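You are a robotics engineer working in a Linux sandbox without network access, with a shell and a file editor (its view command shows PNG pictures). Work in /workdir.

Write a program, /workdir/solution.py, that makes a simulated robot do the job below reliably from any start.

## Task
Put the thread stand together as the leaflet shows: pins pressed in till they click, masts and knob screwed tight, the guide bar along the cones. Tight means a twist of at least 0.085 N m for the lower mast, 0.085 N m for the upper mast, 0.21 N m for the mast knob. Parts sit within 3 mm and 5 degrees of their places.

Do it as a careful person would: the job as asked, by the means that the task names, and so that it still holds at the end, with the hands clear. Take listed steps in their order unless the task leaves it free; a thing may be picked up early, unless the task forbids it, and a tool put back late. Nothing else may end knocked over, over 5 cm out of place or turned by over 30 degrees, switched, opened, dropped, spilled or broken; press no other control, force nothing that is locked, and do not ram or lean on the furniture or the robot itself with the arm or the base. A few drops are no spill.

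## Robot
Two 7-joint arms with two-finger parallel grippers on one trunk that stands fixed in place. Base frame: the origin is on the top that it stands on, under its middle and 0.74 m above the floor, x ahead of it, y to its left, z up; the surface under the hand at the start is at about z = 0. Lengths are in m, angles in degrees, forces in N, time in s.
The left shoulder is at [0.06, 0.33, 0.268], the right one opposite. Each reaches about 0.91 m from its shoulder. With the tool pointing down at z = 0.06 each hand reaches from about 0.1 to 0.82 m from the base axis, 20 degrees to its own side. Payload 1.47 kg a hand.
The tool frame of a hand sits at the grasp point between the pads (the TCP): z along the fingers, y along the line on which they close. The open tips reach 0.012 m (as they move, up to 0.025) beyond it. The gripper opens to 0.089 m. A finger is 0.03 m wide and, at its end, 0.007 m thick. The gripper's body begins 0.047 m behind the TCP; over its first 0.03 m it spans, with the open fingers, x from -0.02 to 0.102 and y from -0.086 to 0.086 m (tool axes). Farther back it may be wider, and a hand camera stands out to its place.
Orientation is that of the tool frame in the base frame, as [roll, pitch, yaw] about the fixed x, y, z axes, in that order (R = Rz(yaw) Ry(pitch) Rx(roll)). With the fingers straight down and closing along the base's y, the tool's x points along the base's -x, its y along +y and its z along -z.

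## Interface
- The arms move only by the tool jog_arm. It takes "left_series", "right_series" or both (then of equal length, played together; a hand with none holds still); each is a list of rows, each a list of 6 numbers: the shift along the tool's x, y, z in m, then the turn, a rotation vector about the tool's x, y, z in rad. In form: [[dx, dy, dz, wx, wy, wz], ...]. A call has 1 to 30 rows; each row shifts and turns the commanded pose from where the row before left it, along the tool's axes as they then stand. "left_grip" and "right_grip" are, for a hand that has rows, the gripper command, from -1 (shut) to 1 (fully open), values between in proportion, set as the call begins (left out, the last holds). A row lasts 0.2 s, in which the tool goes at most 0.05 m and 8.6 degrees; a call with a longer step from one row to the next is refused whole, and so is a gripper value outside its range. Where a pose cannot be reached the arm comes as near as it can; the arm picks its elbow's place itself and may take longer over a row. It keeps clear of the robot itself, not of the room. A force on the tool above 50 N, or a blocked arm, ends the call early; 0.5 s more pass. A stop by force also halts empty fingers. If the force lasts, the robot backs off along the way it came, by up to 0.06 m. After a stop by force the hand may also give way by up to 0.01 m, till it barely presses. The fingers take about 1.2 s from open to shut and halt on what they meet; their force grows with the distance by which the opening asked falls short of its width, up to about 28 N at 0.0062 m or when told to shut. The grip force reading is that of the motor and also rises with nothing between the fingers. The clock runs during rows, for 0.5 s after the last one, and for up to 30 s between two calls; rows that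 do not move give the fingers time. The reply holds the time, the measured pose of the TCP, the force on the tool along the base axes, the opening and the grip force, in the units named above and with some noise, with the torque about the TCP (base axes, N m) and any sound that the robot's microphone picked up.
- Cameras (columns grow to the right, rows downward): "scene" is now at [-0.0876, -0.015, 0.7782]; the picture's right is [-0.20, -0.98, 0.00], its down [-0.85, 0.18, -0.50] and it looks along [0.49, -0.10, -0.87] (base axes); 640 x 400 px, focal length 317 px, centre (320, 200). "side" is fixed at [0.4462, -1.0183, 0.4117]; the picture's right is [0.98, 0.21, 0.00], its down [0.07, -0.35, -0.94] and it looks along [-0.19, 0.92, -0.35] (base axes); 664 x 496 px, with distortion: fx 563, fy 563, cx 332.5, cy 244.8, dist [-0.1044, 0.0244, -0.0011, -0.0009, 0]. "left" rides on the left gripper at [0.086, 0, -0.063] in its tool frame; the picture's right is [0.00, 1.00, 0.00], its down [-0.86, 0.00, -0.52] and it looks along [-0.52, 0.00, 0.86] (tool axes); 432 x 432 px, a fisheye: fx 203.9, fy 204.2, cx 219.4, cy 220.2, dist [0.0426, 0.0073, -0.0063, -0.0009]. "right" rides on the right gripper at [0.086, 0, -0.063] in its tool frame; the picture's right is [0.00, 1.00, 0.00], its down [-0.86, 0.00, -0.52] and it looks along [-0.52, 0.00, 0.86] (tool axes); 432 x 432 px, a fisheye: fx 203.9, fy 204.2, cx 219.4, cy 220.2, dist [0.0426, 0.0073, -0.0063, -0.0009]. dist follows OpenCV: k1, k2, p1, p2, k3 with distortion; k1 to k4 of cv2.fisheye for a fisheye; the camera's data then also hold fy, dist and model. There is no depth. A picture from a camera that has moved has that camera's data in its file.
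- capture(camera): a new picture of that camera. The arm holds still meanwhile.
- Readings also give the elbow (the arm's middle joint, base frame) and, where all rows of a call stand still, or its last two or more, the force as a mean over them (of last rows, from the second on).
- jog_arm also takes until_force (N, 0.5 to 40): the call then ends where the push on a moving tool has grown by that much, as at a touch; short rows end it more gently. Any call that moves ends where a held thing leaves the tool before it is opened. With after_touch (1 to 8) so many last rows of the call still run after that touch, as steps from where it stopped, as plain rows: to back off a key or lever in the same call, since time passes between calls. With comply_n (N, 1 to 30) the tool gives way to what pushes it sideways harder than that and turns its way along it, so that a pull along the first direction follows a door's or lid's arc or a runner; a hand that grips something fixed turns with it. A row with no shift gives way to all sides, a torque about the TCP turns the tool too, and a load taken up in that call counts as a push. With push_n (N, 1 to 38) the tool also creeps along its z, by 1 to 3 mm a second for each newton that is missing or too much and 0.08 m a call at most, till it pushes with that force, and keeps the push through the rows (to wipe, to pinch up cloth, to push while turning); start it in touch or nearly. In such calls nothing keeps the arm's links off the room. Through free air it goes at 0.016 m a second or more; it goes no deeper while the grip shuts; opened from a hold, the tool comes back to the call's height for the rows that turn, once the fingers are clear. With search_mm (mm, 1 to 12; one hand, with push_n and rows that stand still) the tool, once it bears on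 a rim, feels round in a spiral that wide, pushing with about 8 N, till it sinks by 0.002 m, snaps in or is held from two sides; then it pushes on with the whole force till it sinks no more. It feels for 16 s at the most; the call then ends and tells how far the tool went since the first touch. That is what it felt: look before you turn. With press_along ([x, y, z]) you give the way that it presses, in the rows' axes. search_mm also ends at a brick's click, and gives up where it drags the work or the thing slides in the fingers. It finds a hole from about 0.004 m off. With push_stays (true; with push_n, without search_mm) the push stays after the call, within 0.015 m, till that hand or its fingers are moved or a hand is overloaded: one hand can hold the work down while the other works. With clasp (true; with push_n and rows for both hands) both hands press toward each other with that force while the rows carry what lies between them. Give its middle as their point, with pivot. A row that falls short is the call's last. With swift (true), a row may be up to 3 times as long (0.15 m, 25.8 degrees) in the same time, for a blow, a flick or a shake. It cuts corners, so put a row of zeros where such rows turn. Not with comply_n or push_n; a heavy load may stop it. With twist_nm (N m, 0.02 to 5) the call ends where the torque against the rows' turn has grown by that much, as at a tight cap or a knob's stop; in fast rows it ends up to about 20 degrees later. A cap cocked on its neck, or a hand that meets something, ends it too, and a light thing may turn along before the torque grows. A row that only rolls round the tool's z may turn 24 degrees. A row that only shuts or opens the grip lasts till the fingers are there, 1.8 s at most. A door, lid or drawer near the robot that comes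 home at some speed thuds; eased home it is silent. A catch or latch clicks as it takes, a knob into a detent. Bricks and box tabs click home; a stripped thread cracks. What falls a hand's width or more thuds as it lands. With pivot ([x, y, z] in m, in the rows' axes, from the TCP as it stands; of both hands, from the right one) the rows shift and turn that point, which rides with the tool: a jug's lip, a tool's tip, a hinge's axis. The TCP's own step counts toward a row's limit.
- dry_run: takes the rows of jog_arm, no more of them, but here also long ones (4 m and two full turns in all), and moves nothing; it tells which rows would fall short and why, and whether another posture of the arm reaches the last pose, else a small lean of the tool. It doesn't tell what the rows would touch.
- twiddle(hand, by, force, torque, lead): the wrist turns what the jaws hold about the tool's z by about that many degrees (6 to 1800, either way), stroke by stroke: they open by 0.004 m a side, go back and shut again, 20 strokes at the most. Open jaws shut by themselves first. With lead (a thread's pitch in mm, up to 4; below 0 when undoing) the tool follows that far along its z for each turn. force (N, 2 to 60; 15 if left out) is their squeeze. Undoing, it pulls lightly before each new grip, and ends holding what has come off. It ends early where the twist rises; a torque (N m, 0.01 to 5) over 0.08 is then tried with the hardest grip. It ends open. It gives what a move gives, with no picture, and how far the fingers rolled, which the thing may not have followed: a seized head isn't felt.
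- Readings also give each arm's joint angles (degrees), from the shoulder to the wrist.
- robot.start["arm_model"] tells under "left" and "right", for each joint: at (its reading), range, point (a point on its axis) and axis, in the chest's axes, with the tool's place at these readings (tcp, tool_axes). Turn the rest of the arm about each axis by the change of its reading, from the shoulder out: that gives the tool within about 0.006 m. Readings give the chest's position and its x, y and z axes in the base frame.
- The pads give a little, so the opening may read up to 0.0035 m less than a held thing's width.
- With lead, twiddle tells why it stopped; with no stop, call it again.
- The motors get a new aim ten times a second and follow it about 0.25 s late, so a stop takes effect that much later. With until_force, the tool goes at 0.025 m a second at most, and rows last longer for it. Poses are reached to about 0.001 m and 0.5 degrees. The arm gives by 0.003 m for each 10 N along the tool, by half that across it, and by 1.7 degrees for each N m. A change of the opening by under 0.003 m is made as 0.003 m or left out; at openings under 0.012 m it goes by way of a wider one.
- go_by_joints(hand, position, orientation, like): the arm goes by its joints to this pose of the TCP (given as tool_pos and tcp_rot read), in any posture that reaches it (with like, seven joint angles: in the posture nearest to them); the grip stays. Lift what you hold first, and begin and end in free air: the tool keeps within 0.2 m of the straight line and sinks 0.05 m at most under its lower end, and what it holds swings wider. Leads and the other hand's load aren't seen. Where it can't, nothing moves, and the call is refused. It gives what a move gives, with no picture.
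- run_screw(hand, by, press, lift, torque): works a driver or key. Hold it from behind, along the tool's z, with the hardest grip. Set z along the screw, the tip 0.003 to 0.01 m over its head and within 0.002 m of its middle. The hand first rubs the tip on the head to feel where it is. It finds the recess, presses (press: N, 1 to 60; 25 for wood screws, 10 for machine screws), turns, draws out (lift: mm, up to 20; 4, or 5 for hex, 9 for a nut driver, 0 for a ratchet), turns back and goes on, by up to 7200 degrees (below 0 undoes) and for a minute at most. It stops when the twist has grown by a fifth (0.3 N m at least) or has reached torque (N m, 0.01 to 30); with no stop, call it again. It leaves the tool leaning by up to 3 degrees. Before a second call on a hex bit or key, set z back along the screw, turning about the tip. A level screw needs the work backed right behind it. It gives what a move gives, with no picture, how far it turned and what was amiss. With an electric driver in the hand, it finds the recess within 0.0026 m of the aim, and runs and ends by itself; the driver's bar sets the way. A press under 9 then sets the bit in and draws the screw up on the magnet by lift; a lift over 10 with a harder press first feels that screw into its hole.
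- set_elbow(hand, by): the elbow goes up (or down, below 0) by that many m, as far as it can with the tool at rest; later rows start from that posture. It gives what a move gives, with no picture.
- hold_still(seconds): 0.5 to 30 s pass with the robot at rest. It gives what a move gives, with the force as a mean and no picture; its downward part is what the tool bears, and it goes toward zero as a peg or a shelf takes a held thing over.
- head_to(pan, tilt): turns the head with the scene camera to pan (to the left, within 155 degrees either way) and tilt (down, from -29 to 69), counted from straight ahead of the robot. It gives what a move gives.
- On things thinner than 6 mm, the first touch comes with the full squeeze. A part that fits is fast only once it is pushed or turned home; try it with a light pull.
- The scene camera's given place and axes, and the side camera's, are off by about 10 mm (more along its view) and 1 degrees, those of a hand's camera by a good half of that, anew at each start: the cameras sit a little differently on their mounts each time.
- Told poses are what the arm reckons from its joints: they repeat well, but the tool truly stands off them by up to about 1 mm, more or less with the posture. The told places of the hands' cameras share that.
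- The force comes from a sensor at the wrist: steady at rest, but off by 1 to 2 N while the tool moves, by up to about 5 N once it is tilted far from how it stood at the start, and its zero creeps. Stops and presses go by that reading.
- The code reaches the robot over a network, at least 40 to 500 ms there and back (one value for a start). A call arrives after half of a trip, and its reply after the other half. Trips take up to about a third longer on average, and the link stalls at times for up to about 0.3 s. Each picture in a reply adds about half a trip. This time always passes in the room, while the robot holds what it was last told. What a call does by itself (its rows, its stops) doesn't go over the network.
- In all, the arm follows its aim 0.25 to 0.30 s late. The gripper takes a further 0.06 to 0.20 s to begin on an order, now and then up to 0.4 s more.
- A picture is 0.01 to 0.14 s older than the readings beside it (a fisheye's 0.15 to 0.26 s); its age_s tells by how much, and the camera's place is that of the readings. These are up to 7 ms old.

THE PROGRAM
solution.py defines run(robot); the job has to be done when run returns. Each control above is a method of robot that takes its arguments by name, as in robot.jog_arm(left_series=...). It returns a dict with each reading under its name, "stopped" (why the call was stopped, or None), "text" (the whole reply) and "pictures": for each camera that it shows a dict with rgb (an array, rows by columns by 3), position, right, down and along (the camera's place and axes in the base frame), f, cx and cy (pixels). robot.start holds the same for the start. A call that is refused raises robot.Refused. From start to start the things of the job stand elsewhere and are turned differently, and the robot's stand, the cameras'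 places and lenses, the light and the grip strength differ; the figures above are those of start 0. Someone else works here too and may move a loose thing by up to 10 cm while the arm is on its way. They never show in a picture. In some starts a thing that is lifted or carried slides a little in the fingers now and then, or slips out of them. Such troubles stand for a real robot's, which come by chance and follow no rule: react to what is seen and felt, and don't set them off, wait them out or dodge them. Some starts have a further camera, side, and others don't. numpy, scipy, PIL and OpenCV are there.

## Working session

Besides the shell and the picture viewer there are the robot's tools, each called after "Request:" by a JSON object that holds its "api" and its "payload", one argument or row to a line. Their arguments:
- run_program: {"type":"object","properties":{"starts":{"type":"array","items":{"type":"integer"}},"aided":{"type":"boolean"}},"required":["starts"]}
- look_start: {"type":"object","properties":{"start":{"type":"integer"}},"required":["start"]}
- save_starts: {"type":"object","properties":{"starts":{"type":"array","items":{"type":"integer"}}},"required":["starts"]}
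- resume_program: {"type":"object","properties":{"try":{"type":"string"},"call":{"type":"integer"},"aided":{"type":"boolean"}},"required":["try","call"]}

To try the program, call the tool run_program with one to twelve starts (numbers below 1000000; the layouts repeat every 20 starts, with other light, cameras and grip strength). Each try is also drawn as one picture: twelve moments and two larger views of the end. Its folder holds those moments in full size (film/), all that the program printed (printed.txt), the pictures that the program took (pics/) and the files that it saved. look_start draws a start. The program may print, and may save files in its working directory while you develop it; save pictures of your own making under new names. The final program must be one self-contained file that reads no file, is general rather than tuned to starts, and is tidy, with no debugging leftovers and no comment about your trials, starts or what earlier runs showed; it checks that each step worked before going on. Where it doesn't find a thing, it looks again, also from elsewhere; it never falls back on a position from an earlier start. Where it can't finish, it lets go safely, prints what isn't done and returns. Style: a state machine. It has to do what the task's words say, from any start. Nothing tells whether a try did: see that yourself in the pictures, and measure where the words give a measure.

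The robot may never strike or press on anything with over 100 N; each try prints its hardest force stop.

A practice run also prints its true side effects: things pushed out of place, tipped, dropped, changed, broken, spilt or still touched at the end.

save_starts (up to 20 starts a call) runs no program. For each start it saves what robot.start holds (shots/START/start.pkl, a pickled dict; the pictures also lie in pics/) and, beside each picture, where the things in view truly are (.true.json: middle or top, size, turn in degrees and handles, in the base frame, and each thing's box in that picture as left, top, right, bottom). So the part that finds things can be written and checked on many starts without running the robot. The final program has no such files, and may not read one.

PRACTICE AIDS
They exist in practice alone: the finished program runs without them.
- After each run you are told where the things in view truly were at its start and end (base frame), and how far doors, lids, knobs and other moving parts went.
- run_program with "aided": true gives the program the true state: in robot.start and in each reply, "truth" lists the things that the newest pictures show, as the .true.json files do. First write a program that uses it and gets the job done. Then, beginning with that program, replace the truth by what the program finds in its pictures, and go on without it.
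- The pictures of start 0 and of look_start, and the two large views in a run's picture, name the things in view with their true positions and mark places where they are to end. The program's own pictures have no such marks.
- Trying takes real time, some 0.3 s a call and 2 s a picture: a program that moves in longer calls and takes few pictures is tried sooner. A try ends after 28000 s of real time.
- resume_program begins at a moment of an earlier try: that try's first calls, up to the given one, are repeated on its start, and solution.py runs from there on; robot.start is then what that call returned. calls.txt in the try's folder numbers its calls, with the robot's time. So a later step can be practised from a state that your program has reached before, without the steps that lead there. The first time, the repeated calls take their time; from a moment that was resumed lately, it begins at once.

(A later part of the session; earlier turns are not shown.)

```bash
cd /workdir && cat src/50_cell.py
```

```text
# ---------------------------------------------------------------- the table and the moves over it

LIKELY, SURE = 0.33, 0.43  # strict scores at which a thing may be there, and at which the search for it ends
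THERE = 0.4  # the plain score that bears out a thing where it is expected
CLOSE, HIGH = 0.165, 0.26  # heights of the tool for a look


class Table:
    """What is known to stand on the table, and the moves and looks that keep clear of it."""

    def __init__(self, robot):
        self.robot = robot
        readings = dict(robot.start)
        self.arms = [Arm(robot, name, readings) for name in ("right", "left")]
        self.out = list(self.arms)  # the arms that are not parked
        self.robot_parts = [Thing(COLUMN, frame(arm.foot)) for arm in self.arms] + [Thing(POST, np.eye(4))]
        self.base = np.eye(4)
        self.leaflet = Thing(UNSEEN, np.eye(4))
        self.boards, self.racks, self.loose, self.fitted = [], [], [], []
        self.missed = []  # sightings at which the fingers found nothing
        self.suspected = []  # parts that may or may not be on their seats
        self.first_views = []  # from before anything was moved

    @property
    def supports(self):
        return [Thing(SLAB, self.base)] + self.boards

    def obstacles(self, but=None):
        things = ([self.leaflet, Thing(STAND, self.base)] + self.robot_parts + self.racks + self.loose + self.fitted
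                  + self.suspected)
        return [thing for thing in things if thing is not but]

    def suspect(self, step):
        self.suspected.append(Thing(step.kind if step.kind.round else SWEEP, step.seat(self.base, step.meets)))

    def lay_bys(self, part):
        """(cost, point) for some level spots between the robot and the leaflet with room for a part."""
        obstacles, patch = self.obstacles(but=part), np.vstack([Drum.RING * (part.kind.size + 0.008), 0 * Z])
        spots = []
        for x, y in itertools.product(np.arange(-0.38, 0.39, 0.02), np.arange(-0.12, 0.21, 0.02)):
            spot = apply(self.base, (x, y, 0.0))
            levels = ground(spot + patch, self.supports)
            if spot[0] > 0.12 and np.ptp(levels) == 0 and levels[0] < BASE_TOP:
                spot[2] = levels[0]
                room = clearance(spot[None] + 0.01 * Z, obstacles, 0.2) - part.kind.size
                ease = min(abs(gap(spot, arm.foot) - 0.34) for arm in self.arms)
                if room > 0.015:
                    spots.append((2 - 20 * min(room, 0.1) + 6 * ease + gap(spot, part.centre), spot))
        kept = []
        for cost, spot in sorted(spots, key=lambda entry: entry[0]):
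            if all(gap(spot, other) > 0.08 for _, other in kept):
                kept.append((cost, spot))
        return kept[:4]

    # -- moving

    def in_the_way(self, but):
        """The obstacles that the robot does not avoid by itself."""
        return [thing for thing in self.obstacles(but) if thing not in self.robot_parts]

    def allows(self, arm, goals, but=None):
        """Whether an arm can go through these goals with its forearm clear of everything."""
        forearm = arm.forearm(goals)
        room = min(clearance(forearm, self.in_the_way(but), FOREARM), forearm[:, 2].min() - BASE_TOP)
        return room >= FOREARM and arm.reaches(goals)

    def way(self, arm, start, goal, points, but=None):
        """Waypoints for the tool, with these points riding on it, that pass over everything between."""
        near = step_between(start, goal)
        if np.linalg.norm(near[:3]) < 0.02 and np.linalg.norm(near[3:]) < 0.2:
            return [goal]
        obstacles, room = self.in_the_way(but), SWING if but and but.kind is BAR else 0.0
        for floor in (CRUISE, 0.16, 0.2, 0.25, 0.3):
            up, down = (arm.way_up(pose, points, floor, room) for pose in (start, goal))
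            across = up + arm.way_out(up[-1], goal) + (down + arm.way_out(down[-1], start))[::-1]
            swept = np.vstack([apply(pose, points) for pose in arm.route(across[1:], 0.02, 12, across[0])])
            if clearance(swept, obstacles, 0.015) >= 0.015 and swept[:, 2].min() > CRUISE - 0.02:
                break
        return across + [goal]

    def free_way(self, arm, goal):
        return self.way(arm, arm.pose, goal, arm.bulk)

    def park(self, arm):
        spots = [arm.facing(arm.foot + 0.3 * heading(angle * arm.side) + 0.33 * Z, 0) for angle in (55, 35, 75)]
        straight_up = [shifted(arm.pose, max(0.0, 0.38 - arm.pose[2, 3]) * Z)]
        arm.move(*next(filter(arm.reaches, (self.free_way(arm, spot) for spot in spots)), straight_up), exact=False)
        if (arm.askew or not any(alike(arm.pose, spot) for spot in spots)) and arm.pose[2, 3] > 0.25:
            arm.straighten(spots[0])
        self.out.remove(arm)

    def make_room(self, arm):
        """Parks the other arm."""
        for other in [other for other in self.out if other is not arm]:
            self.park(other)

    def go(self, arm, way, **options):
        self.make_room(arm)
        self.out = [arm]
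        arm.move(*way, rest=2, **options)

    # -- looking

    def look_at(self, arm, point, roll):
        """A view from about this point, or None if the arm cannot get there."""
        self.make_room(arm)
        outward, near = flat(point - arm.foot), gap(point, arm.foot)
        for push, lift in itertools.product((0.0, 0.06, -0.1), (0.0, 0.05, 0.12)):
            pose = arm.facing(point + unit(outward) * max(0.2 - near + max(push, 0), push) + lift * Z, roll)
            points = apply(pose, arm.bulk)
            if clearance(points, self.obstacles()) > 0.02 and points[:, 2].min() > CRUISE:
                way = self.free_way(arm, pose)
                if self.allows(arm, way):
                    self.go(arm, way, opening=None if arm.laden else OPEN, exact=False)
                    view = arm.look()
                    if arm.laden:
                        view.blank(apply(arm.pose, arm.cargo))
                    return view
        return None

    def look_round(self, arm, shots):
        """Views for (point, roll) pairs, taken in the order that is nearest for the wrist."""
        if abs(shots[-1][1] - arm.roll(arm.pose)) < abs(shots[0][1] - arm.roll(arm.pose)):
            shots = shots[::-1]
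        return [view for view in (self.look_at(arm, *shot) for shot in shots) if view]

    def views_of(self, point, height, arm=None):
        """Views of a spot from three sides, by the arm that is best placed."""
        arms = sorted(self.arms, key=lambda arm: abs(gap(point, arm.foot) - 0.33) - 0.08 * (arm in self.out))
        views = []
        for arm in [arm] if arm else arms:
            if len(views) < 2:
                views += self.look_round(arm, [(flat(point) + Z * height, roll) for roll in (-100, 0, 100)])
        return views

    def overview(self):
        """Finds the base and the leaflet, roughly, with the head camera."""
        for head in (None, (0, 62), (-25, 55), (25, 55), (0, 45)):
            if head:
                self.robot.head_to(pan=head[0], tilt=head[1])
            view = View(self.robot.capture(camera="scene")["pictures"]["scene"])
            base = spot_base(view)
            if base is not None:
                view.correct(np.eye(4), colour_cast([view], base))
                sheet = spot_flat(LEAFLET, [view], apply(base, -0.28 * Y), 0.3, turns(base, 30, 30))
                if sheet:
                    self.base, self.leaflet = base, Thing(EASEL, sheet.pose)
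                    return
        raise Setback("the base and the leaflet are not in sight")

    def calibrate(self, arm):
        """Calibrates an arm's camera on the base; returns the base's pose and the views."""
        centre, views = flat(self.base[:3, 3]), []
        for rolls in ((-105, -35, 35, 105), (70, 0, -70)):
            views += self.look_round(arm, [(centre - 0.03 * heading(bearing(centre - arm.foot) + roll) + Z * z, roll)
                                           for roll, z in zip(rolls, itertools.cycle((0.22, 0.165)))])
            if len(views) > 2:
                base, mount, share = calibrate(views, self.base)
                if share > 0.65:
                    arm.mount, arm.tint = mount, colour_cast(views, base)
                    for view in views:
                        view.correct(arm.mount, arm.tint)
                    return base, views
        raise Setback(f"the {arm.name} camera does not make out the base")

    def place_leaflet(self, views):
        sheet = refine(Thing(LEAFLET, self.leaflet.pose), views, [0.02, 0.02, 0, 0, 0, 3], reaches=(16, 12, 8, 5, 2, 2))
        if sheet.score > 0.4:
            self.leaflet = Thing(EASEL, sheet.pose)

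    def base_stands(self, views):
        """Whether the views show the base where it is thought to be, or too little of it to tell."""
        slab, views = Thing(SLAB, self.base), [view.without(self.fitted) for view in views]
        if sum(agreement(slab, view)[1] for view in views) < 0.25:
            return True
        return verdict(slab, views) > max(0.6, refine(slab, views, [0.003, 0.003, 0, 0, 0, 1]).score - 0.1)

    def move_base(self, pose):
        for thing in self.fitted:
            thing.pose = pose @ inverse(self.base) @ thing.pose
        self.base = pose

    def find_base(self, arm):
        """Finds the base anew, with what is on it, if it has moved."""
        views = self.views_of(self.base[:3, 3], 0.24, arm)
        if self.base_stands(views):
            return
        slab = spot_flat(SLAB, views, self.base[:3, 3], 0.3, turns(self.base, 45))
        if slab is None:
            raise Setback("the base is not in sight")
        self.move_base(slab.pose)
        views = [view.without(self.fitted) for view in views]
        self.move_base(refine(slab, views, [0.002, 0.002, 0, 0, 0, 1], reaches=(3, 2, 2)).pose)

    def could_be(self, thing):
        """Whether there is room for a thing where it seems to be."""
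        sideways, ahead, _ = apply(inverse(self.leaflet.pose), flat(thing.centre))
        if abs(sideways) < 0.21 and -0.14 < ahead < 0.02 * (thing.kind.colour is white):
            return False
        if sum(other.kind is thing.kind and gap(other.centre, thing.centre) < 0.015 for other in self.missed) > 1:
            return False
        core = thing.centre + (apply(thing.pose, thing.kind.corners[::5]) - thing.centre) * 0.4
        others = self.robot_parts + self.fitted + self.loose
        return all(np.mean(other.distance(core) < 0.002) < 0.3 for other in others
                   if gap(other.centre, thing.centre) < other.kind.size + thing.kind.size)

    def spot(self, kind, views, centre, reach, tilts, guess=None):
        """Likely things of a kind round a spot that are not known yet, the best first."""
        rough = [guess] if guess and guess.kind is kind else []
        for tilt in tilts:
            level = kind.perch if kind.perch and not tilt else 0.004
            rough += search(kind, views, centre, reach, level, [tilt], self.could_be)
        if reach < 0.3:
            rough += search(kind, views, centre, reach, 0.004 if kind is BAR else BASE_TOP, tilts, self.could_be)
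        found = [settle(thing, views, self.supports, (4, 2, 2) if kind.thin else (8, 4, 2, 2)) for thing in rough]
        found += [settle(lengthwise(thing, views), views, self.supports)
                  for thing in distinct(found, 0.01)[:5] if not kind.round or kind.thin and thing.lying]
        found = list(filter(self.could_be, found))
        for thing in found:
            if thing.fallen:  # edges and shadows can look like that too, but were there before
                before = sorted(self.first_views, key=lambda view: gap(view.eye, thing.centre))[:4]
                thing.score -= max(0.0, verdict(thing, before, strict=True) - 0.25)
        return [thing for thing in distinct(found, 0.025) if thing.score > LIKELY]

    def survey(self):
        """Calibrates both cameras and notes what lies on either side of the base."""
        for arm in self.arms[::-1]:
            self.park(arm)
        self.overview()
        views, bases = [], []
        for arm, spots in zip(self.arms, (((-0.24, -0.03), (-0.38, -0.1)), ((0.24, -0.05), (0.34, 0.05)))):
            base, more = self.calibrate(arm)
            if not bases:
                self.leaflet.pose = shifted(self.leaflet.pose, base[:3, 3] - self.base[:3, 3])
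            self.base, bases, views = base, bases + [base], views + more
            self.place_leaflet(views)
            near, far = (apply(self.base, (*spot, 0.2)) for spot in spots)
            views += self.look_round(arm, [(near, roll) for roll in (-100, 0, 100)])
            views += self.look_round(arm, [(far + 0.04 * Z, roll) for roll in (-60, 60)])
        self.base, self.first_views = bases[0] @ twisted(step_between(*bases) / 2), views
        self.place_leaflet(views)
        for side, board, kinds in ((1, PIN_BOARD, (HOLDER, CUSHION, PIN)),
                                   (-1, CONE_BOARD, (*CONES, BAR, UPPER_MAST, KNOB, LOWER_MAST))):
            centre = apply(self.base, (0.3 * side, -0.03, 0))
            nearest = sorted(views, key=lambda view: gap(view.eye, centre))[:7]
            self.boards += filter(None, [spot_flat(board, nearest, centre, 0.25, turns(self.base, 10))])
            for kind in kinds:
                found = self.spot(kind, nearest, centre, 0.3, kind.tilts[:1 if kind.thin or kind.perch else None])
                self.loose += found[:3 if kind in (PIN, HOLDER) else 1]
                for view in nearest:
                    view.maps.clear()
        self.racks = ([Thing(RACK, frame(pin.pose[:3, 3], self.base[:3, :3])) for pin in self.loose if pin.kind is PIN]
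                      + [Thing(RESTS, bar.pose) for bar in self.loose if bar.kind is BAR])

    def on_seat(self, step, views):
        """The step's part as the views show it on its seat."""
        guesses = [Thing(step.kind, step.seat(self.base, height) @ frame(rotation=turn(Z, yaw)))
                   for height in {step.home, step.rests} for yaw in ([0] if step.kind.round else range(0, 180, 3))]
        best = max(guesses, key=lambda thing: verdict(thing, views))
        return refine(best, views, [0.001, 0.001, 0.0025, 1, 1, 3 * (not step.kind.round)], reaches=(4, 2, 2))

    def study(self, step, point, height, earlier=None):
        """Looks at a spot from three sides; returns the likely new parts for the step there, the best first."""
        views = self.views_of(point, height)
        if earlier and len(views) < 2:
            views += earlier.views
        kinds = (BAR, BAR_ON_EDGE) if step.kind is BAR else (step.kind,)
        found = [thing for kind in kinds if views
                 for thing in self.spot(kind, views, point, height * 0.95, kind.tilts, earlier)]
        for thing in found:
            if earlier and gap(thing.centre, earlier.centre) < 0.004:  # two sightings bear each other out
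                thing.score = max(thing.score, (thing.score + earlier.score) / 2)
        if views and gap(point, apply(self.base, step.place)) < 0.6 * height:
            seated = self.on_seat(step, views)
            seated.score = verdict(seated, views, strict=True)
            if seated.score > max([SURE - 0.05] + [thing.score - 0.1 for thing in found]):
                return [seated]
        return sorted(found, key=lambda thing: -thing.score)

    def hunt(self, step, point, known):
        """Looks for a step's part round a point first, then all over the table; returns it, or None."""
        spots = [apply(self.base, (x, y, 0)) for x in (-0.5, -0.25, 0.0, 0.25, 0.5) for y in (-0.15, 0.1)]
        looks = [(point, CLOSE, replace(known, views=()))] if known else []
        looks += [(spot, HIGH, None) for spot in sorted([point] + spots, key=lambda spot: gap(spot, point))]
        tried, best = [], None
        for spot, height, earlier in looks:
            for thing in self.study(step, spot, height, earlier)[:2]:
                seated = step.holds(thing, self.base)
                if not seated and any(gap(thing.centre, centre) < 0.03 for centre in tried):
                    continue
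                tried.append(thing.centre)
                settled = seated or height == CLOSE and gap(thing.centre, spot) < 0.08
                found = [thing] if settled else self.study(step, thing.centre, CLOSE, thing)[:1]
                best = max(filter(None, [best, *found]), key=lambda thing: thing.score, default=None)
                if best and best.score > SURE:
                    return best
        return best
```

```bash
cd /workdir && cat src/40_arm.py; cat dev/spy.py dev/plans.py dev/lg.sh dev/cfg_bardrop.py
```

```text
# ---------------------------------------------------------------- the arms

OPEN = 0.089
STILL = np.zeros(6)
CRUISE = 0.135  # a height over every loose part
SWING = 0.32  # a distance from its foot at which the arm is clear of whatever it turns
WRIST = -0.28 * Z  # in the tool frame
FOLDED = 0.225  # with the wrist this near the shoulder, the elbow is at its stop and the arm may stall
GIVE = np.array([0.00015, 0.00015, 0.0003])  # how far the hanging tool yields to a newton
FOREARM = 0.065  # radius round the line from the elbow to the wrist
# The blocks of a finger in mm: half the width, the span outward from the pad, the span back from the tip.
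FINGER = ((16, 0, 7, 0, 6), (16, 0, 15, 6, 44), (16, 5, 28, 44, 54), (16, 5, 38, 54, 66), (8, 10, 43, 61, 100))
HOUSING = (Box((-22, 22), (-50, 50), (-80, -47)), Box((-32, 32), (-54, 54), (-115, -80)),
           Box((-39, 39), (-50, 50), (-180, -115)), Box((-55, 55), (-55, 55), (-310, -180)),
           Box((72, 112), (-16, 16), (-100, -58)), Box((36, 80), (-7, 7), (-130, -90)))


class Setback(Exception):
    """Something did not go as planned."""


class Dropped(Setback):
    """The held part left the fingers."""


class Overload(Setback):
    """The force on the tool passed the robot's limit."""


class OutOfReach(Setback):
    """The arm did not get where it was sent."""


MISHAPS = {"left the tool": Dropped, "passed its limit": Overload, "blocked": OutOfReach}


def tip_reach(opening):
    """How far the finger tips lie beyond the TCP."""
    return float(np.sqrt(0.055 ** 2 - (opening / 2 - 0.009) ** 2) - 0.030)


def fingers(opening):
    half, tip = opening * 500, tip_reach(opening) * 1000
    return [Box((-x, x), (side * (half + inner), side * (half + outer)), (tip - back, tip - front))
            for side in (-1, 1) for x, inner, outer, front, back in FINGER]


@cache
def hull_points(opening_mm):
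    """Points all over the gripper and the wrist, in the tool frame."""
    return np.vstack([box.skin(0.009) for box in fingers(opening_mm / 1000)]
                     + [box.skin(step) for box, step in zip(HOUSING, (0.011, 0.02, 0.03, 0.04, 0.016, 0.02))])


def gripper_points(opening):
    return hull_points(round(opening * 1000))


class Arm:
    """One arm with its gripper and hand camera."""

    def __init__(self, robot, name, readings):
        self.robot, self.name, self.readings = robot, name, readings
        self.model = robot.start["arm_model"][name]
        self.shoulder = np.add(self.model["point"][0], readings["chest position"])
        self.foot = flat(self.shoulder)
        self.sense = np.sign(self.model["axis"][6][2])
        self.side = np.sign(self.foot[1])
        self.mount, self.tint = np.eye(4), 1.0
        self.cargo = None  # points of what it holds, in the tool frame
        self.heard = ""

    def reading(self, key):
        return self.readings[f"{self.name}_{key}"]

    @property
    def pose(self):
        return frame(self.reading("tool_pos"), Rotation.from_euler("xyz", self.reading("tcp_rot"), True).as_matrix())

    @property
    def force(self):
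        return np.array(self.reading("force"))

    @property
    def laden(self):
        return self.cargo is not None

    @property
    def bulk(self):
        """The points that ride on the tool."""
        return np.vstack([gripper_points(self.opening), self.cargo]) if self.laden else gripper_points(OPEN)

    @property
    def opening(self):
        return float(np.clip(self.reading("grip_width"), 0.0, OPEN))

    @property
    def askew(self):
        """Whether the elbow or the wrist has wandered to the side, as they do over many moves."""
        angles = np.abs(self.reading("joint angles"))
        return angles[2] > 30 or angles[4] > 60

    def facing(self, position, roll):
        """A pose with the fingers down and the camera turned by `roll` from pointing away from the arm's foot."""
        return frame(position, tool_rotation(bearing(position - self.foot) + roll))

    def roll(self, pose):
        return wrap(tool_yaw(pose[:3, :3]) - bearing(pose[:3, 3] - self.foot))

    def route(self, goals, shift=0.04, angle=7.5, start=None):
        """Poses through the goals that go round the arm's foot and never wind the wrist past its stop."""
        poses = [self.pose if start is None else start]
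        wrist = self.sense * self.reading("joint angles")[6] if start is None else 0.0
        roll = wrist + wrap(self.roll(poses[0]) - wrist)
        for goal in goals:
            start = poses[-1]
            a, b = start[:3, 3] - self.foot, goal[:3, 3] - self.foot
            change = self.roll(goal) - roll
            if abs(wrap(change)) < 30:
                change = wrap(change)
            yaw, turned = bearing(a) + roll, change + wrap(bearing(b) - bearing(a))
            room, wrist_room = (min(enough, *(gap(apply(pose, point), self.foot) for pose in (start, goal)))
                                for point, enough in ((0 * Z, SWING), (WRIST, 0.24)))
            tipped = between(start[:3, 2], goal[:3, 2])
            count = max(1.0, np.linalg.norm(b - a) / shift, np.hypot(turned, tipped) / angle)
            for t in np.linspace(0, 1, int(np.ceil(count)) + 1)[1:]:
                p, along = a + t * (b - a), unit(start[:3, 2] + t * (goal[:3, 2] - start[:3, 2]))
                ahead, aside, _ = turn(Z, -bearing(p)) @ along * WRIST[2]
                least = max(room, np.sqrt(max(0.0, wrist_room ** 2 - aside ** 2)) - ahead)
                p[:2] *= max(1.0, least / gap(p, 0 * Z))
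                poses.append(frame(self.foot + p, tool_rotation(yaw + t * turned, along)))
            roll += change
        return poses

    def way_up(self, pose, points, floor, room):
        """Poses that lift the points on the tool over a floor, and take the tool this far from the foot at least."""
        lowest, outward = apply(pose, points)[:, 2].min(), flat(pose[:3, 3] - self.foot)
        low, high = (shifted(pose, Z * max(0.0, height - lowest)) for height in (CRUISE, floor))
        return [low, shifted(high, room * unit(outward) - outward)] if np.linalg.norm(outward) < room else [high]

    def way_out(self, pose, other):
        """Poses that lead from one beside or behind the foot to its front, past the head post."""
        angle, outward = bearing(pose[:3, 3] - self.foot), flat(pose[:3, 3] - self.foot)
        gate = 60 * np.sign(angle)
        if abs(angle) < 90 or bearing(other[:3, 3] - self.foot) / gate > 1:
            return []
        drawn_in = shifted(pose, unit(outward) * min(0.0, 0.23 - np.linalg.norm(outward)))
        return [drawn_in, frame(self.foot, turn(Z, gate - angle)) @ shifted(drawn_in, -self.foot)]

    def joints(self, angles):
        """The points and the axes of the joints, and the tool's pose, at these joint angles."""
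        model, points, axes = self.model, [], []
        link = frame(self.readings["chest position"], np.transpose(self.readings["chest axes"]))
        for point, axis, change in zip(np.array(model["point"]), model["axis"], angles - model["at"]):
            points.append(apply(link, point))
            axes.append(link[:3, :3] @ axis)
            link = link @ frame(point, turn(axis, change)) @ frame(-point)
        return np.array(points), np.array(axes), link @ frame(model["tcp"], np.transpose(model["tool_axes"]))

    def forearm(self, goals):
        """The points that the forearm and the wrist pass as the joints follow the goals with the least turning."""
        angles, passed = np.array(self.reading("joint angles")), []
        for pose in self.route(goals):
            for _ in range(2):
                points, axes, tool = self.joints(angles)
                rates = np.hstack([np.cross(axes, tool[:3, 3] - points), axes]).T
                miss = step_between(tool, pose).reshape(2, 3) @ tool[:3, :3].T
                angles += np.degrees(np.linalg.lstsq(rates, miss.ravel(), rcond=0.01)[0])
            passed += [*np.linspace(points[3], points[4], 10), points[4] + 0.03 * axes[5], points[4] - 0.03 * axes[5]]
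        return np.array(passed)

    def reaches(self, goals):
        for coarseness in (1, 2, 4):
            poses = self.route(goals, 0.08 * coarseness, 25 * coarseness)
            if len(poses) <= 31:
                break
        rows = [step_between(a, b).tolist() for a, b in zip(poses, poses[1:])]
        try:
            return "fall short" not in self.robot.dry_run(**{f"{self.name}_series": rows})["text"]
        except self.robot.Refused:
            return False

    def jog(self, rows, opening=None, **options):
        options[f"{self.name}_series"] = [row.tolist() for row in rows]
        if opening is not None:
            options[f"{self.name}_grip"] = float(np.clip(2 * opening / OPEN - 1, -1, 1))
        reply = self.robot.jog_arm(**options)
        self.readings.update(reply)
        self.heard += str(reply.get("heard"))
        stop = reply["stopped"] or ""
        for words, mishap in MISHAPS.items():
            if words in stop:
                raise mishap(stop)
        if stop and not options.keys() & {"until_force", "search_mm", "twist_nm"}:
            raise Setback(stop)
        return stop

    def move(self, *goals, opening=None, rest=0, exact=True):
        """Goes through the goals, then stands still for `rest` rows."""
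        for _ in range(3):
            poses, rows = self.route(goals), []
            for a, b in zip(poses, poses[1:]):
                whole = step_between(a, b)
                parts = int(max(np.linalg.norm(whole[:3]) / 0.048, np.linalg.norm(whole[3:]) / 0.145))
                for left in range(parts + 1, 0, -1):
                    rows.append(step_between(a, b) / left)
                    a = a @ twisted(rows[-1])
            rows += [STILL] * rest
            for first in range(0, len(rows), 30):
                self.jog(rows[first:first + 30], opening)
                opening = None
            miss, goals = step_between(self.pose, goals[-1]), goals[-1:]
            if not exact or np.linalg.norm(miss[:3]) < 0.003 and np.linalg.norm(miss[3:]) < 0.02:
                return
            if np.linalg.norm(miss[:3]) > 0.02 or np.linalg.norm(miss[3:]) > 0.1:
                break
        raise OutOfReach(f"the {self.name} arm fell short")

    def straighten(self, pose):
        """Goes by the joints to a pose in free air, with the elbow over the line from the foot to the hand."""
        first = np.sign(self.model["axis"][0][2]) * bearing(pose[:3, 3] - self.foot)
        with suppress(self.robot.Refused):
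            self.readings.update(self.robot.go_by_joints(
                hand=self.name, position=pose[:3, 3].tolist(), like=[float(first), -35, 0, 130, 0, 85, 0],
                orientation=Rotation.from_matrix(pose[:3, :3]).as_euler("xyz", True).tolist()))

    def feel(self, goal, force):
        """Creeps to the goal unless it meets something; returns the distance left."""
        whole = step_between(self.pose, goal)
        length = max(float(np.linalg.norm(whole[:3])), 1e-4)
        marks = np.r_[np.arange(0, length - 0.014, max(0.005, length / 20)),
                      np.arange(max(0, length - 0.012), length, 0.002), length]
        start = self.pose
        poses = [start @ twisted(whole * mark / length) for mark in marks]
        touched = self.jog([step_between(a, b) for a, b in zip(poses, poses[1:])], until_force=force)
        left = float(np.linalg.norm(step_between(self.pose, goal)[:3]))
        if left > 0.008 and not touched:
            raise OutOfReach(f"the {self.name} arm fell short")
        return left

    def seek(self, radius_mm, force):
        """Feels round for the hole under what it holds and pushes that down."""
        self.jog([STILL] * 5, search_mm=radius_mm, push_n=force, press_along=(-Z @ self.pose[:3, :3]).tolist())

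    def centre(self, play):
        """Leans what it holds to four sides of a loose seat, and shifts it away from those that push back."""
        start, pushes = shifted(self.pose, 0.001 * Z), []
        for side in (0 * Z, X, -X, Y, -Y):
            self.move(shifted(start, play * side), rest=2, exact=False)
            pushes.append(flat(self.force))
        shift = np.clip(0.0004 * sum(push - pushes[0] for push in pushes), -0.8 * play, 0.8 * play)
        self.move(shifted(start, shift - 0.001 * Z), exact=False)

    def press(self, force):
        """Shifts the aim slowly, so that the tool comes to push down with this force and not sideways."""
        shift = (self.force - force * Z) * GIVE
        with suppress(Overload):
            self.jog([np.r_[shift @ self.pose[:3, :3] / 4, 0, 0, 0]] * 4)

    def screw(self, angle, torque):
        """Turns what is between the fingers clockwise; returns how far, and whether it is tight."""
        reply = self.robot.twiddle(hand=self.name, by=angle, force=25, torque=torque, lead=PITCH * 1000)
        self.readings.update(reply)
        return reply["fingers rolled"], "torque asked" in str(reply["stopped"])

    def nip_up(self, torque):
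        """Adds one slow stroke, as the quick ones can end by easing the threads back a little."""
        self.grip(0.0)
        self.jog([np.radians([0, 0, 0, 0, 0, 1])] * 15, twist_nm=torque)

    def grip(self, opening):
        self.jog([STILL], opening)

    def look(self):
        view = View(self.robot.capture(camera=self.name)["pictures"][self.name], self.mount, self.tint)
        for box in fingers(self.opening) + [HOUSING[0], Box((-22, 22), (-70, 70), (-80, -50))]:
            view.blank(apply(self.pose, box.skin(0.02)))
        return view
import pickle as _pk, time as _tm, traceback as _tb
_run = run
_CFG = dict(stop_after=None, survey_only=False)
try: exec(open('/workdir/dev/cfg.py').read())
except FileNotFoundError: pass
def run(robot):
    log = open('log.txt', 'w'); rec = dict(pics=[], states=[]); t0 = _tm.time(); S = dict(clock=0., truth=robot.start.get('truth'), state='')
    def P(*a): print('%6.1f' % S['clock'], *a, file=log, flush=True)
    mm = lambda v: np.round(np.asarray(v, float) * 1000, 1).tolist()
    names = {'pin': 'cone pin', 'holder': 'cone holder', 'pincushion': 'stand pincushion', 'knob': 'mast knob'}
    def versus(th):
        nm = names.get(th.kind.name, 'quilting thread cone' if 'cone' in th.kind.name else th.kind.name)
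        c = [t for t in (S['truth'] or []) if t['name'] == nm]
        s = '%s %.2f at %s tilt %.0f' % (th.kind.name, th.score, mm(th.centre), th.tilt)
        if c:
            t = min(c, key=lambda t: np.linalg.norm(th.centre - t['centre'])); s += ' ERR %s truetilt %s' % (mm(th.centre - t['centre']), t['tilt'])
        return s
    if 'arm_model' not in robot.start: robot.start['arm_model'] = _pk.load(open('/workdir/shots/0/start.pkl', 'rb'))['arm_model']
    rec['ck'] = {}; rec['start'] = {k: v for k, v in robot.start.items() if k not in ('pictures', 'truth')}; rec['joints'] = []
    _CFG.update(S=S, rec=rec)
    class Proxy:
        start = robot.start; Refused = robot.Refused
        def __getattr__(s, name):
            def call(**k):
                try: r = getattr(robot, name)(**k)
                except robot.Refused as e: P('   REFUSED', name, str(e)[:200]); S['n'] = S.get('n', 0) + 1; raise
                S['clock'] = r.get('clock') or S['clock']; S['n'] = S.get('n', 0) + 1
                if name == 'jog_arm': rec['joints'].append((S['clock'], r['left_joint angles'], r['right_joint angles']))
                if name == 'capture':
                    S['truth'] = r.get('truth') or S['truth']; p = dict(r['pictures'][k['camera']]); arm = [a for a in job.table.arms if a.name == k['camera']]
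                    p.update(cam=k['camera'], truth=r.get('truth'), state=S['state'], step=job.step and job.step.name, clock=S['clock'])
                    if arm: p.update(tool=arm[0].pose, opening=arm[0].opening, hold=job.grasp and job.grasp.hold.copy(), part=job.part and job.part.pose.copy(), base=job.table.base, loose=[(t.kind.name, t.pose) for t in job.table.loose], fitted=[(t.kind.name, t.pose) for t in job.table.fitted])
                    rec['pics'].append(p); P('   pic', len(rec['pics']) - 1, k['camera'], 'call', S['n'])
                elif name == 'dry_run':
                    if 'fall short' in r['text']: P('   dry:', r['text'][:150].replace('hand would fall short', '').replace('\n', ' '))
                else:
                    h = k.get('hand') or ('left' if 'left_series' in k else 'right'); o = {a: (b if not isinstance(b, list) else len(b)) for a, b in k.items() if a != 'hand'}
                    if name == 'go_by_joints': P('   GBJ', rec['joints'][-1][1 if h == 'left' else 2], '->', r[h + '_joint angles'])
                    x = {a[:12]: str(b).replace('stopped in ','').replace(' hand)',')').replace('the force on the tool changed by as much as was asked','touch').split('; the comm')[0][:90] for a, b in r.items() if not (a.startswith(('left', 'right', 'chest', 'head', 'stopped in', 'stops so')) or a in ('text', 'clock', 'truth', 'pictures')) and b is not None}
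                    if name != 'head_to' and (x or len(o) > 1 or S['state'] == 'fasten') and (x or S['state'] not in ('survey', 'find')): P('   ', name[:3], h[0], ' '.join('%s=%s' % (a.split('_')[-1], round(b, 2)) for a, b in o.items()), '->', mm(r[h + '_tool_pos']), 'F', r[h + '_force'], 'w', r[h + '_grip_width'], 'q7', r[h + '_joint angles'][6], x or '', ('foot %.1f' % (1000 * (frame(r[h + '_tool_pos'], Rotation.from_euler('xyz', r[h + '_tcp_rot'], True).as_matrix()) @ job.grasp.hold)[2, 3])) if job.holding else '')
                return r
            return call
    job = Job(Proxy())
    def hook(name):
        f = getattr(job, name)
        def g():
            S['state'] = name; t = _tm.process_time()
            if S['clock'] > _CFG.get('limit', 1e9): return State.STOP
            if name in ('next', 'find'):
                T = job.table; pl = lambda L: [(x.kind.name, x.pose, x.score) for x in L]
                rec['ck'][S.get('n', 0)] = dict(state=name, base=T.base, leaflet=T.leaflet.pose, boards=pl(T.boards), racks=pl(T.racks), loose=pl([x for x in T.loose if name == 'next' or x is not job.part]), done=[bool(x.part) for x in job.steps], rolled=[x.rolled for x in job.steps], cal=[(a.mount, a.tint) for a in T.arms], out=[a.name for a in T.out], last=job.last_seen, readings={k: v for k, v in T.arms[0].readings.items() if k not in ('pictures', 'truth')})
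            if name in _CFG.get('before', {}): _CFG['before'][name](job, P)
            P(name.upper(), job.step.name if job.step else '', 'call', S.get('n', 0))
            try: r = f()
            except Setback as e: P('  SETBACK', e); S.setdefault('sb', []).append('%s/%s: %s' % (job.step and job.step.name, name, 'DROP' if 'left the tool' in str(e) else str(e)[-24:])); raise
            if name == 'survey':
                P('  base', mm(job.table.base[:2, 3]), round(bearing(job.table.base[:3, 0]), 2), 'boards', [(round(b.score, 2), mm(apply(inverse(job.table.base), b.centre)[:2])) for b in job.table.boards]); rec['base'] = job.table.base; rec['boards'] = [b.pose for b in job.table.boards]
                S['truth'] = list({(t['name'], tuple(t['centre'])): t for p in rec['pics'] for t in p['truth'] or []}.values())
                for th in job.table.loose: P('  ', versus(th))
                if _CFG['survey_only']: return State.STOP
            if name == 'locate': P('  base', mm(job.table.base[:2, 3]), round(bearing(job.table.base[:3, 0]), 2))
            if name == 'find' and r is not State.STOP: P('  found', versus(job.part))
            if name in ('plan', 'replan'): P('  ' + ('ASIDE ' if not job.to_seat else '') + 'plan %s lean %.0f slant %.0f roll %.0f->%.0f w %.1f cost %.2f cpu %.1f' % (job.arm.name, job.grasp.lean, between(job.grasp.pose[:3, 2], -Z), job.arm.roll(job.grasp.pose), job.arm.roll(job.place), job.grasp.width * 1000, job.grasp.cost, _tm.process_time() - t))
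            if name == 'next' and job.step and job.step.name == _CFG['stop_after']: return State.STOP
            return r
        setattr(job, name, g)
    for st in State:
        if st is not State.STOP: hook(st.name.lower())
    _refine = globals()['refine']
    def spy_refine(th, views, *a, **k):
        r = _refine(th, views, *a, **k)
        import sys
        if sys._getframe(1).f_code.co_name in ('bring', 'check', 'review', 'sight', 'on_seat'): P('   fit:', versus(r), 'moved', mm(r.centre - th.centre), 'skew %.1f' % skew(r, job.table.base) if r.kind is BAR else '')
        return r
    globals()['refine'] = spy_refine
    try:
        if 'resume' in _CFG:
            R = _pk.load(open('/workdir/runs/%s/rec.pkl' % _CFG['resume'][0], 'rb')); c = R['ck'][_CFG['resume'][1]]; S['n'] = _CFG['resume'][1]
            robot.start.setdefault('arm_model', R['start']['arm_model']); T = job.table = Table(job.robot); T.arms[0].readings.update(c['readings'])
            K = {k.name: k for k in (PIN, HOLDER, CUSHION, LOWER_MAST, UPPER_MAST, *CONES, BAR, KNOB, RACK, RESTS)}
            T.base = rec['base'] = c['base']; T.leaflet = Thing(EASEL, c['leaflet']); T.boards = [Thing(k, b[1]) for k, b in zip((PIN_BOARD, CONE_BOARD), c['boards'])]; rec['boards'] = [b.pose for b in T.boards]
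            T.racks, T.loose = ([Thing(K[n], p, sc) for n, p, sc in c[key]] for key in ('racks', 'loose')); T.out = [a for a in T.arms if a.name in c['out']]
            for a, (m, t) in zip(T.arms, c['cal']): a.mount, a.tint = m, t
            for st, d, ro in zip(job.steps, c['done'], c['rolled']):
                st.rolled = ro
                if d: st.part = Thing(st.kind, st.seat(T.base, st.home)); T.fitted.append(st.part)
            T.first_views = [View(*a) for a in R.get('first', [])]
            for v, cl in zip(T.first_views, R.get('clears', [])): v.clear = cl
            job.reviewed = True
            def first():
                if c['state'] == 'next': return State.NEXT
                job.next(); job.part = None; job.last_seen = c['last']; return State.FIND
            job.survey = first
        if 'script' in _CFG: _CFG['script'](job, P)
        else: job.run()
    except Exception: P(_tb.format_exc()); print(_tb.format_exc()[-400:])
    finally:
        rec['cal'] = {a.name: (rec.get('base'), a.mount, a.tint) for a in job.table.arms}; rec['leaflet'] = job.table.leaflet.pose
        rgb = [p.pop('rgb', None) for p in rec['pics']]
        for i in range(0, len(rgb), 40): _pk.dump(rgb[i:i + 40], open('rgb%02d.pkl' % (i // 40), 'wb'))
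        _pk.dump(rec, open('rec.pkl', 'wb')); print('sim %.0f real %.0f cpu %.0f rss %.0f' % (S['clock'], _tm.time() - t0, _tm.process_time(), __import__('resource').getrusage(0).ru_maxrss / 1e3), '; '.join(S.get('sb', [])[:8]))
exec(open('/workdir/dev/off.py').read())
def show(job,n=6,limit=400):
    T=job.table; print('part',job.part.kind.name,job.part.centre,'top bearing',round(bearing(job.part.pose[:3,2])),'tilt',round(job.part.tilt),'base',T.base[:2,3],round(bearing(T.base[:3,0])))
    pl=Planner(T,job.step,job.part,Lessons()); seen={}
    real=pl.reach
    def reach(cost,plan):
        tilt=between((plan.place@plan.grasp.hold)[:3,2],Z); key='seat' if plan.to_seat else 'up' if tilt<20 else 'lying'
        if len(seen.setdefault(key,[]))<n:
            ok=real(cost,plan); a=plan.arm
            seen[key].append(1); print('%-5s %5.1f ok %d %-5s lean %3.0f slant %2.0f->%2.0f roll %4.0f->%4.0f strain %.1f->%.1f crowd %.1f->%.1f at %s'%(key,cost,ok,a.name,plan.grasp.lean,between(plan.grasp.pose[:3,2],-Z),between(plan.place[:3,2],-Z),a.roll(plan.grasp.pose),a.roll(plan.place),strain(a,plan.grasp.pose),strain(a,plan.place),crowding(plan.grasp,plan.grasp.pose,pl.obstacles,T.supports),crowding(plan.grasp,plan.place,pl.obstacles,T.supports),plan.place[:2,3]))
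        return False
    pl.reach=reach
    try: pl.from_table()
    except Setback: pass
ARGS=(0,)
if __name__=='__main__':
    job,R=restore(sys.argv[1],clock=float(sys.argv[2])); show(job,int(sys.argv[3]) if len(sys.argv)>3 else 4)
#!/bin/bash
# lg.sh RUN FROM_PATTERN N : compact log
sed -n "/$2/,\$p" /workdir/runs/$1/log.txt | grep -v "pic \|dry:\|grip=1.0" | sed "s/, 'stops so far': '[^']*'//; s/{'stops so far': '[^']*'}//; s/series=/r/; s/ q7 [-0-9.]*//; s/  */ /g; s/'//g; s/, /,/g; s/it sank and bears again,or is held from two sides/sank/" | cut -c1-${4:-170} | head -${3:-60}
_N = dict(n=0)
def _drop(job, P):
    if job.step.kind is not BAR or _N['n'] >= 3: return
    t, arm = job.table, job.arm; n = _N['n']; _N['n'] += 1
    rng = np.random.default_rng(int(abs(job.robot.start['left_tool_pos'][0]) * 1e4) + n)
    try:
        if n == 1:
            job.bring(job.over_seat(job.step.meets + HOVER))
            arm.move(shifted(job.over_seat(job.step.meets + .003), t.base[:3, 0] * rng.choice([-.015, .015])))
            arm.grip(job.grasp.opening)
        elif n == 2:
            way = t.way(arm, arm.pose, job.over_seat(job.step.meets + HOVER), arm.bulk, job.part)
            r = arm.route(way); k = int(len(r) * rng.uniform(.2, .8)); arm.move(*r[1:k + 1]); arm.move(*r[k + 1:], opening=job.grasp.opening, rest=4)
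        else:
            done = False
            for cost, spot in t.lay_bys(job.part):
                for yaw in (0, 30, -30, 60, -60):
                    for sgn in (1, -1):
                        R = turn(Z, bearing(spot - arm.foot) + yaw + 90 * sgn) @ turn(X, -sgn * 78)
                        goal = frame(spot + .075 * Z, R) @ inverse(job.grasp.hold)
                        for flip in (0, 180):
                            goal = frame(spot + .075 * Z, R @ turn(Z, flip)) @ inverse(job.grasp.hold); pts = apply(goal, arm.bulk)
                            if done or clearance(np.vstack([pts, pts + .05 * Z]), t.obstacles(job.part)) < .012 or sunk(pts, t.supports) > -.008 or strain(arm, goal) > 4: continue
                            way = t.way(arm, arm.pose, goal, arm.bulk, job.part)
                            if t.allows(arm, way, job.part):
                                arm.move(*way); arm.grip(.04); arm.move(shifted(goal @ frame(-.04 * Z), .02 * Z), exact=False); arm.move(shifted(goal, .2 * Z), exact=False); done = True
            P('EDGE DROP', done)
    except Setback as e: P('drop exc', e)
    P('DROPPED', n); job.lessons.setbacks = 0
_CFG.update(limit=2700, before={'carry': _drop})
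```

```bash
cd /workdir && ls runs | tail -12; grep -n "guide bar" runs/040_start60/log.txt | head -20; sed -n '/PLAN guide bar/,$p' runs/040_start60/log.txt | grep -v "pic " | cut -c1-190 | head -30
```

```text
038_start120
038_start125
038_start153
039_start120
040_start60
040_start62
040_start63
040_start67
040_start70
040_start71
040_start76
040_start79
33: 118.8    guide bar 0.86 at [165.4, -361.4, 22.0] tilt 0 ERR [-0.6, -0.4, 0.0] truetilt 0
341: 993.8 REVIEW guide bar call 350
352:1009.0 NEXT guide bar call 359
353:1009.0 PLAN guide bar call 359
374:1020.8   SETBACK there is no way to take the guide bar
375:1020.8 RECOVER guide bar call 381
376:1020.8 FIND guide bar call 381
380:1044.1   found guide bar 0.80 at [165.7, -361.7, 22.0] tilt 0 ERR [-0.3, -0.7, 0.0] truetilt 0
381:1044.1 PLAN guide bar call 392
403:1073.3   SETBACK there is no way to take the guide bar
404:1073.3 RECOVER guide bar call 415
405:1073.3 FIND guide bar call 415
409:1097.1   found guide bar 0.79 at [165.6, -361.7, 22.0] tilt 0 ERR [-0.4, -0.7, 0.0] truetilt 0
410:1097.1 PLAN guide bar call 426
431:1126.2   SETBACK there is no way to take the guide bar
432:1126.2 RECOVER guide bar call 448
433:1126.2 FIND guide bar call 448
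437:1149.6   found guide bar 0.79 at [165.5, -361.6, 22.0] tilt 0 ERR [-0.5, -0.6, 0.0] truetilt 0
438:1149.6 PLAN guide bar call 459
459:1178.9   SETBACK there is no way to take the guide bar
1009.0 PLAN guide bar call 359
1009.0    dry: right : row 9, 10 (row 9: the arm would meet the robot's body; short by 0.031 m and 0.0 degrees; another posture of the arm reach
1009.0    dry: right : row 14 (row 14: the arm would meet the robot's body; short by 0.031 m and 0.0 degrees; no clear posture reaches the last 
1009.0    dry: right : row 8, 9, 10 (row 8: the arm would meet the robot's body; short by 0.031 m and 0.0 degrees; another posture of the arm re
1009.0    dry: right : row 8 (row 8: the arm would meet the robot's body; short by 0.031 m and 0.0 degrees; no clear posture reaches the last po
1009.0    dry: right : row 9, 10, 11, 12 (row 9: the arm would meet the robot's body; short by 0.045 m and 0.0 degrees; another posture of the a
1009.0    dry: right : row 9 (row 9: the arm would meet the robot's body; short by 0.045 m and 0.0 degrees; no clear posture reaches the last po
1009.0    dry: right : row 7, 8, 9, 10 (row 7: the arm would meet the robot's body; short by 0.01 m and 9.0 degrees; another posture of the arm 
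1009.0    dry: right : row 12, 13, 14 (row 12: the arm would meet the robot's body; short by 0.01 m and 9.0 degrees; no clear posture reaches th
1020.8    dry: left : row 13, 14, 15, 16, 17, 18, 19, 20 (row 13: the arm would meet the other arm; short by 0.052 m and 9.0 degrees; another po
1020.8    dry: left : row 13, 14, 15 (row 13: the arm would meet the other arm; short by 0.052 m and 9.0 degrees; no clear posture reaches the l
1020.8    dry: left : row 11, 12, 13, 14, 15, 16, 17, 18, 19, 20, 21, 22 (row 11: the arm would meet the other arm; short by 0.03 m and 5.0 degr
1020.8    dry: left : row 11, 12, 13, 14, 15, 16 (row 11: the arm would meet the other arm; short by 0.03 m and 5.0 degrees; no clear posture re
1020.8    dry: left : row 12, 13, 14, 15, 16, 17, 18, 19, 20, 21, 22, 23 (row 12: the arm would meet the other arm; short by 0.077 m and 12.0 de
1020.8    dry: left : row 12, 13, 14, 15, 16 (row 12: the arm would meet the other arm; short by 0.077 m and 12.0 degrees; no clear posture reac
1020.8    dry: left : row 11, 12, 13, 14, 15, 16 (row 11: the arm would meet the other arm; short by 0.014 m and 1.0 degrees; no clear posture r
1020.8    dry: left : row 12, 13, 14, 15, 16 (row 12: the arm would meet the other arm; short by 0.044 m and 1.0 degrees; no clear posture reach
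1020.8    dry: right : row 5, 6, 7, 8, 9 (row 5: the arm would meet the robot's body; short by 0.021 m and 3.0 degrees; another posture of the a
1020.8    dry: right : row 5, 6, 7 (row 5: the arm would meet the robot's body; short by 0.021 m and 3.0 degrees; no clear posture reaches the l
1020.8    dry: right : row 6, 7, 8, 9, 10, 11 (row 6: the arm would meet the robot's body; short by 0.008 m and 4.0 degrees; another posture of 
1020.8    dry: right : row 6, 7, 8, 9 (row 6: the arm would meet the robot's body; short by 0.008 m and 4.0 degrees; no clear posture reaches th
1020.8   SETBACK there is no way to take the guide bar
1020.8 RECOVER guide bar call 381
1020.8 FIND guide bar call 381
1044.1   found guide bar 0.80 at [165.7, -361.7, 22.0] tilt 0 ERR [-0.3, -0.7, 0.0] truetilt 0
1044.1 PLAN guide bar call 392
1044.1    dry: right : row 5, 6, 7 (row 5: the arm would meet the robot's body; short by 0.031 m and 0.0 degrees; another posture of the arm rea
1044.1    dry: right : row 5 (row 5: the arm would meet the robot's body; short by 0.031 m and 0.0 degrees; no clear posture reaches the last po
1044.1    dry: right : row 12, 13, 14 (row 12: the arm would meet the robot's body; short by 0.031 m and 0.0 degrees; another posture of the arm
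1044.1    dry: right : row 12 (row 12: the arm would meet the robot's body; short by 0.031 m and 0.0 degrees; no clear posture reaches the last 
```

```bash
cd /workdir && grep -n "SETBACK" runs/040_start79/log.txt | head -4; sed -n '/SETBACK/,$p' runs/040_start79/log.txt | grep -v "pic " | cut -c1-200 | head -34; cat dev/off.py
```

```text
50: 153.7   SETBACK stopped in row 8 (left hand): the held thing left the tool; the commanded pose is now the measured one
178: 502.4   SETBACK there is no way to take the pin
186: 530.0   SETBACK there is no way to take the pin
194: 545.2   SETBACK there is no way to take the pin
 153.7   SETBACK stopped in row 8 (left hand): the held thing left the tool; the commanded pose is now the measured one
 153.7 RECOVER left pin call 73
 155.2     jog l series=1 grip=-0.42 -> [203.2, 31.9, 196.7] F [0.1, 0.1, -0.1] w 0.026 q7 -42.1  foot 153.6
 157.0 FIND left pin call 75
 171.7    fit: pin 0.21 at [173.7, -11.5, 59.0] tilt 0 ERR [-41.3, -77.5, 48.0] truetilt 100 moved [0.1, 0.1, -1.5] 
 192.4    fit: pin 0.12 at [173.4, -11.8, 61.8] tilt 0 ERR [-41.6, -77.8, 50.8] truetilt 100 moved [-0.2, -0.2, 1.3] 
 192.4   found pin 0.53 at [213.0, 64.5, 10.8] tilt 100 ERR [-2.0, -1.5, -0.2] truetilt 100
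 192.4 PLAN left pin call 93
 207.9   ASIDE plan right lean 120 slant 20 roll -25->6 w 8.0 cost 1.06 cpu 0.6
 207.9 PICK left pin call 97
 216.0     jog r series=28 grip=-0.42 -> [234.5, 84.6, 80.4] F [-0.4, 0.3, -0.1] w 0.026 q7 33.5  
 216.0    fit: pin 0.50 at [214.6, 65.5, 10.8] tilt 100 ERR [-0.4, -0.5, -0.2] truetilt 100 moved [1.5, 1.0, 0.0] 
 216.0    fit: pin 0.51 at [214.3, 65.2, 10.8] tilt 101 ERR [-0.7, -0.8, -0.2] truetilt 100 moved [0.7, 0.4, -0.0] 
 219.6     jog r force=6.0 series=8 -> [225.5, 75.9, 39.9] F [-0.3, 0.2, 0.0] w 0.026 q7 35.3  
 221.4     jog r series=1 grip=-1.0 -> [225.5, 76.0, 40.0] F [-0.1, 0.2, 0.0] w 0.0081 q7 35.3  
 223.5     jog r force=10.0 series=7 -> [225.9, 76.2, 54.9] F [-0.3, 0.1, -0.4] w 0.0081 q7 34.5  foot 33.6
 223.5 SET_DOWN left pin call 103
 233.8     jog r force=3.0 series=13 -> [140.8, -513.4, 33.3] F [0.0, -0.1, 0.1] w 0.0081 q7 -0.1 {'stopped': 'row 13 (right): touch'} foot 9.9
 235.4     jog r series=1 grip=-0.42 -> [140.8, -513.4, 33.2] F [-0.1, -0.1, -0.2] w 0.026 q7 -0.1  foot 9.8
 236.9 FIND left pin call 108
 251.2   found pin 0.65 at [131.2, -497.2, 6.7] tilt 94 ERR [-0.8, 0.8, 0.7] truetilt 93
 251.2 PLAN left pin call 117
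 251.2   ASIDE plan right lean 120 slant 26 roll 7->9 w 8.0 cost 0.93 cpu 0.4
 251.2 PICK left pin call 118
 265.5     jog r series=20 grip=-0.42 -> [149.8, -529.4, 72.8] F [-0.4, -0.1, 0.0] w 0.0257 q7 -1.8  
 265.5    fit: pin 0.68 at [131.0, -496.1, 6.7] tilt 94 ERR [-1.0, 1.9, 0.7] truetilt 93 moved [-0.3, 1.2, 0.0] 
 265.5    fit: pin 0.67 at [131.0, -496.2, 6.6] tilt 94 ERR [-1.0, 1.8, 0.6] truetilt 93 moved [-0.1, 0.6, 0.0] 
 269.5     jog r force=6.0 series=9 -> [140.1, -510.5, 30.2] F [-0.1, 0.0, 0.1] w 0.0257 q7 -1.8  
 271.1     jog r series=1 grip=-1.0 -> [140.2, -510.7, 30.3] F [0.0, -0.1, 0.2] w 0.0081 q7 -1.8  
 273.2     jog r force=10.0 series=7 -> [139.7, -511.2, 45.5] F [0.0, 0.0, -0.5] w 0.0081 q7 -1.6  foot 24.9
 273.2 SET_DOWN left pin call 124
 280.4     jog r force=3.0 series=13 -> [168.7, -419.5, 30.3] F [-0.2, -0.5, 0.3] w 0.0081 q7 -6.2 {'stopped': 'row 13 (right): touch'} foot 10.9
 281.7     jog r series=1 grip=-0.42 -> [168.7, -419.5, 30.3] F [-0.4, -0.3, -0.2] w 0.026 q7 -6.2  foot 10.9
 283.3 FIND left pin call 129
exec(open('/workdir/dev/load.py').read())
class Fake:
    class Refused(Exception): pass
    def __init__(s,R): s.start=dict(R['start'])
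    def dry_run(s,**k): return dict(text='every row is in reach')
def restore(run,call=None,clock=None):
    R=pickle.load(open(f'/workdir/runs/{run}/rec.pkl','rb'))
    if clock is not None: call=max(k for k,c in R['ck'].items() if c['readings']['clock']<=clock)
    c=R['ck'][call]; job=Job(Fake(R)); T=job.table; T.arms[0].readings.update(c['readings'])
    K = {k.name: k for k in (PIN, HOLDER, CUSHION, LOWER_MAST, UPPER_MAST, *CONES, BAR, KNOB, RACK, RESTS)}
    T.base = c['base']; T.leaflet = Thing(EASEL, c['leaflet']); T.boards = [Thing(k, b[1]) for k, b in zip((PIN_BOARD, CONE_BOARD), c['boards'])]
    T.racks, T.loose = ([Thing(K[n], p, sc) for n, p, sc in c[key]] for key in ('racks', 'loose')); T.out = [a for a in T.arms if a.name in c['out']]
    for st, d in zip(job.steps, c['done']):
        if d: st.part = Thing(st.kind, st.seat(T.base, st.home)); T.fitted.append(st.part)
    job.step=next(s for s in job.steps if not s.part); T.make_room=lambda arm:None
    p=next((p for p in R['pics'] if p['clock']>c['readings']['clock'] and p['state']=='pick'),None)
    if p is not None:
        part=Thing(job.step.kind,p['part']); T.loose=[t for t in T.loose if not (t.kind is part.kind and gap(t.centre,part.centre)<.03)]; job.note_part(part)
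    return job,R
```

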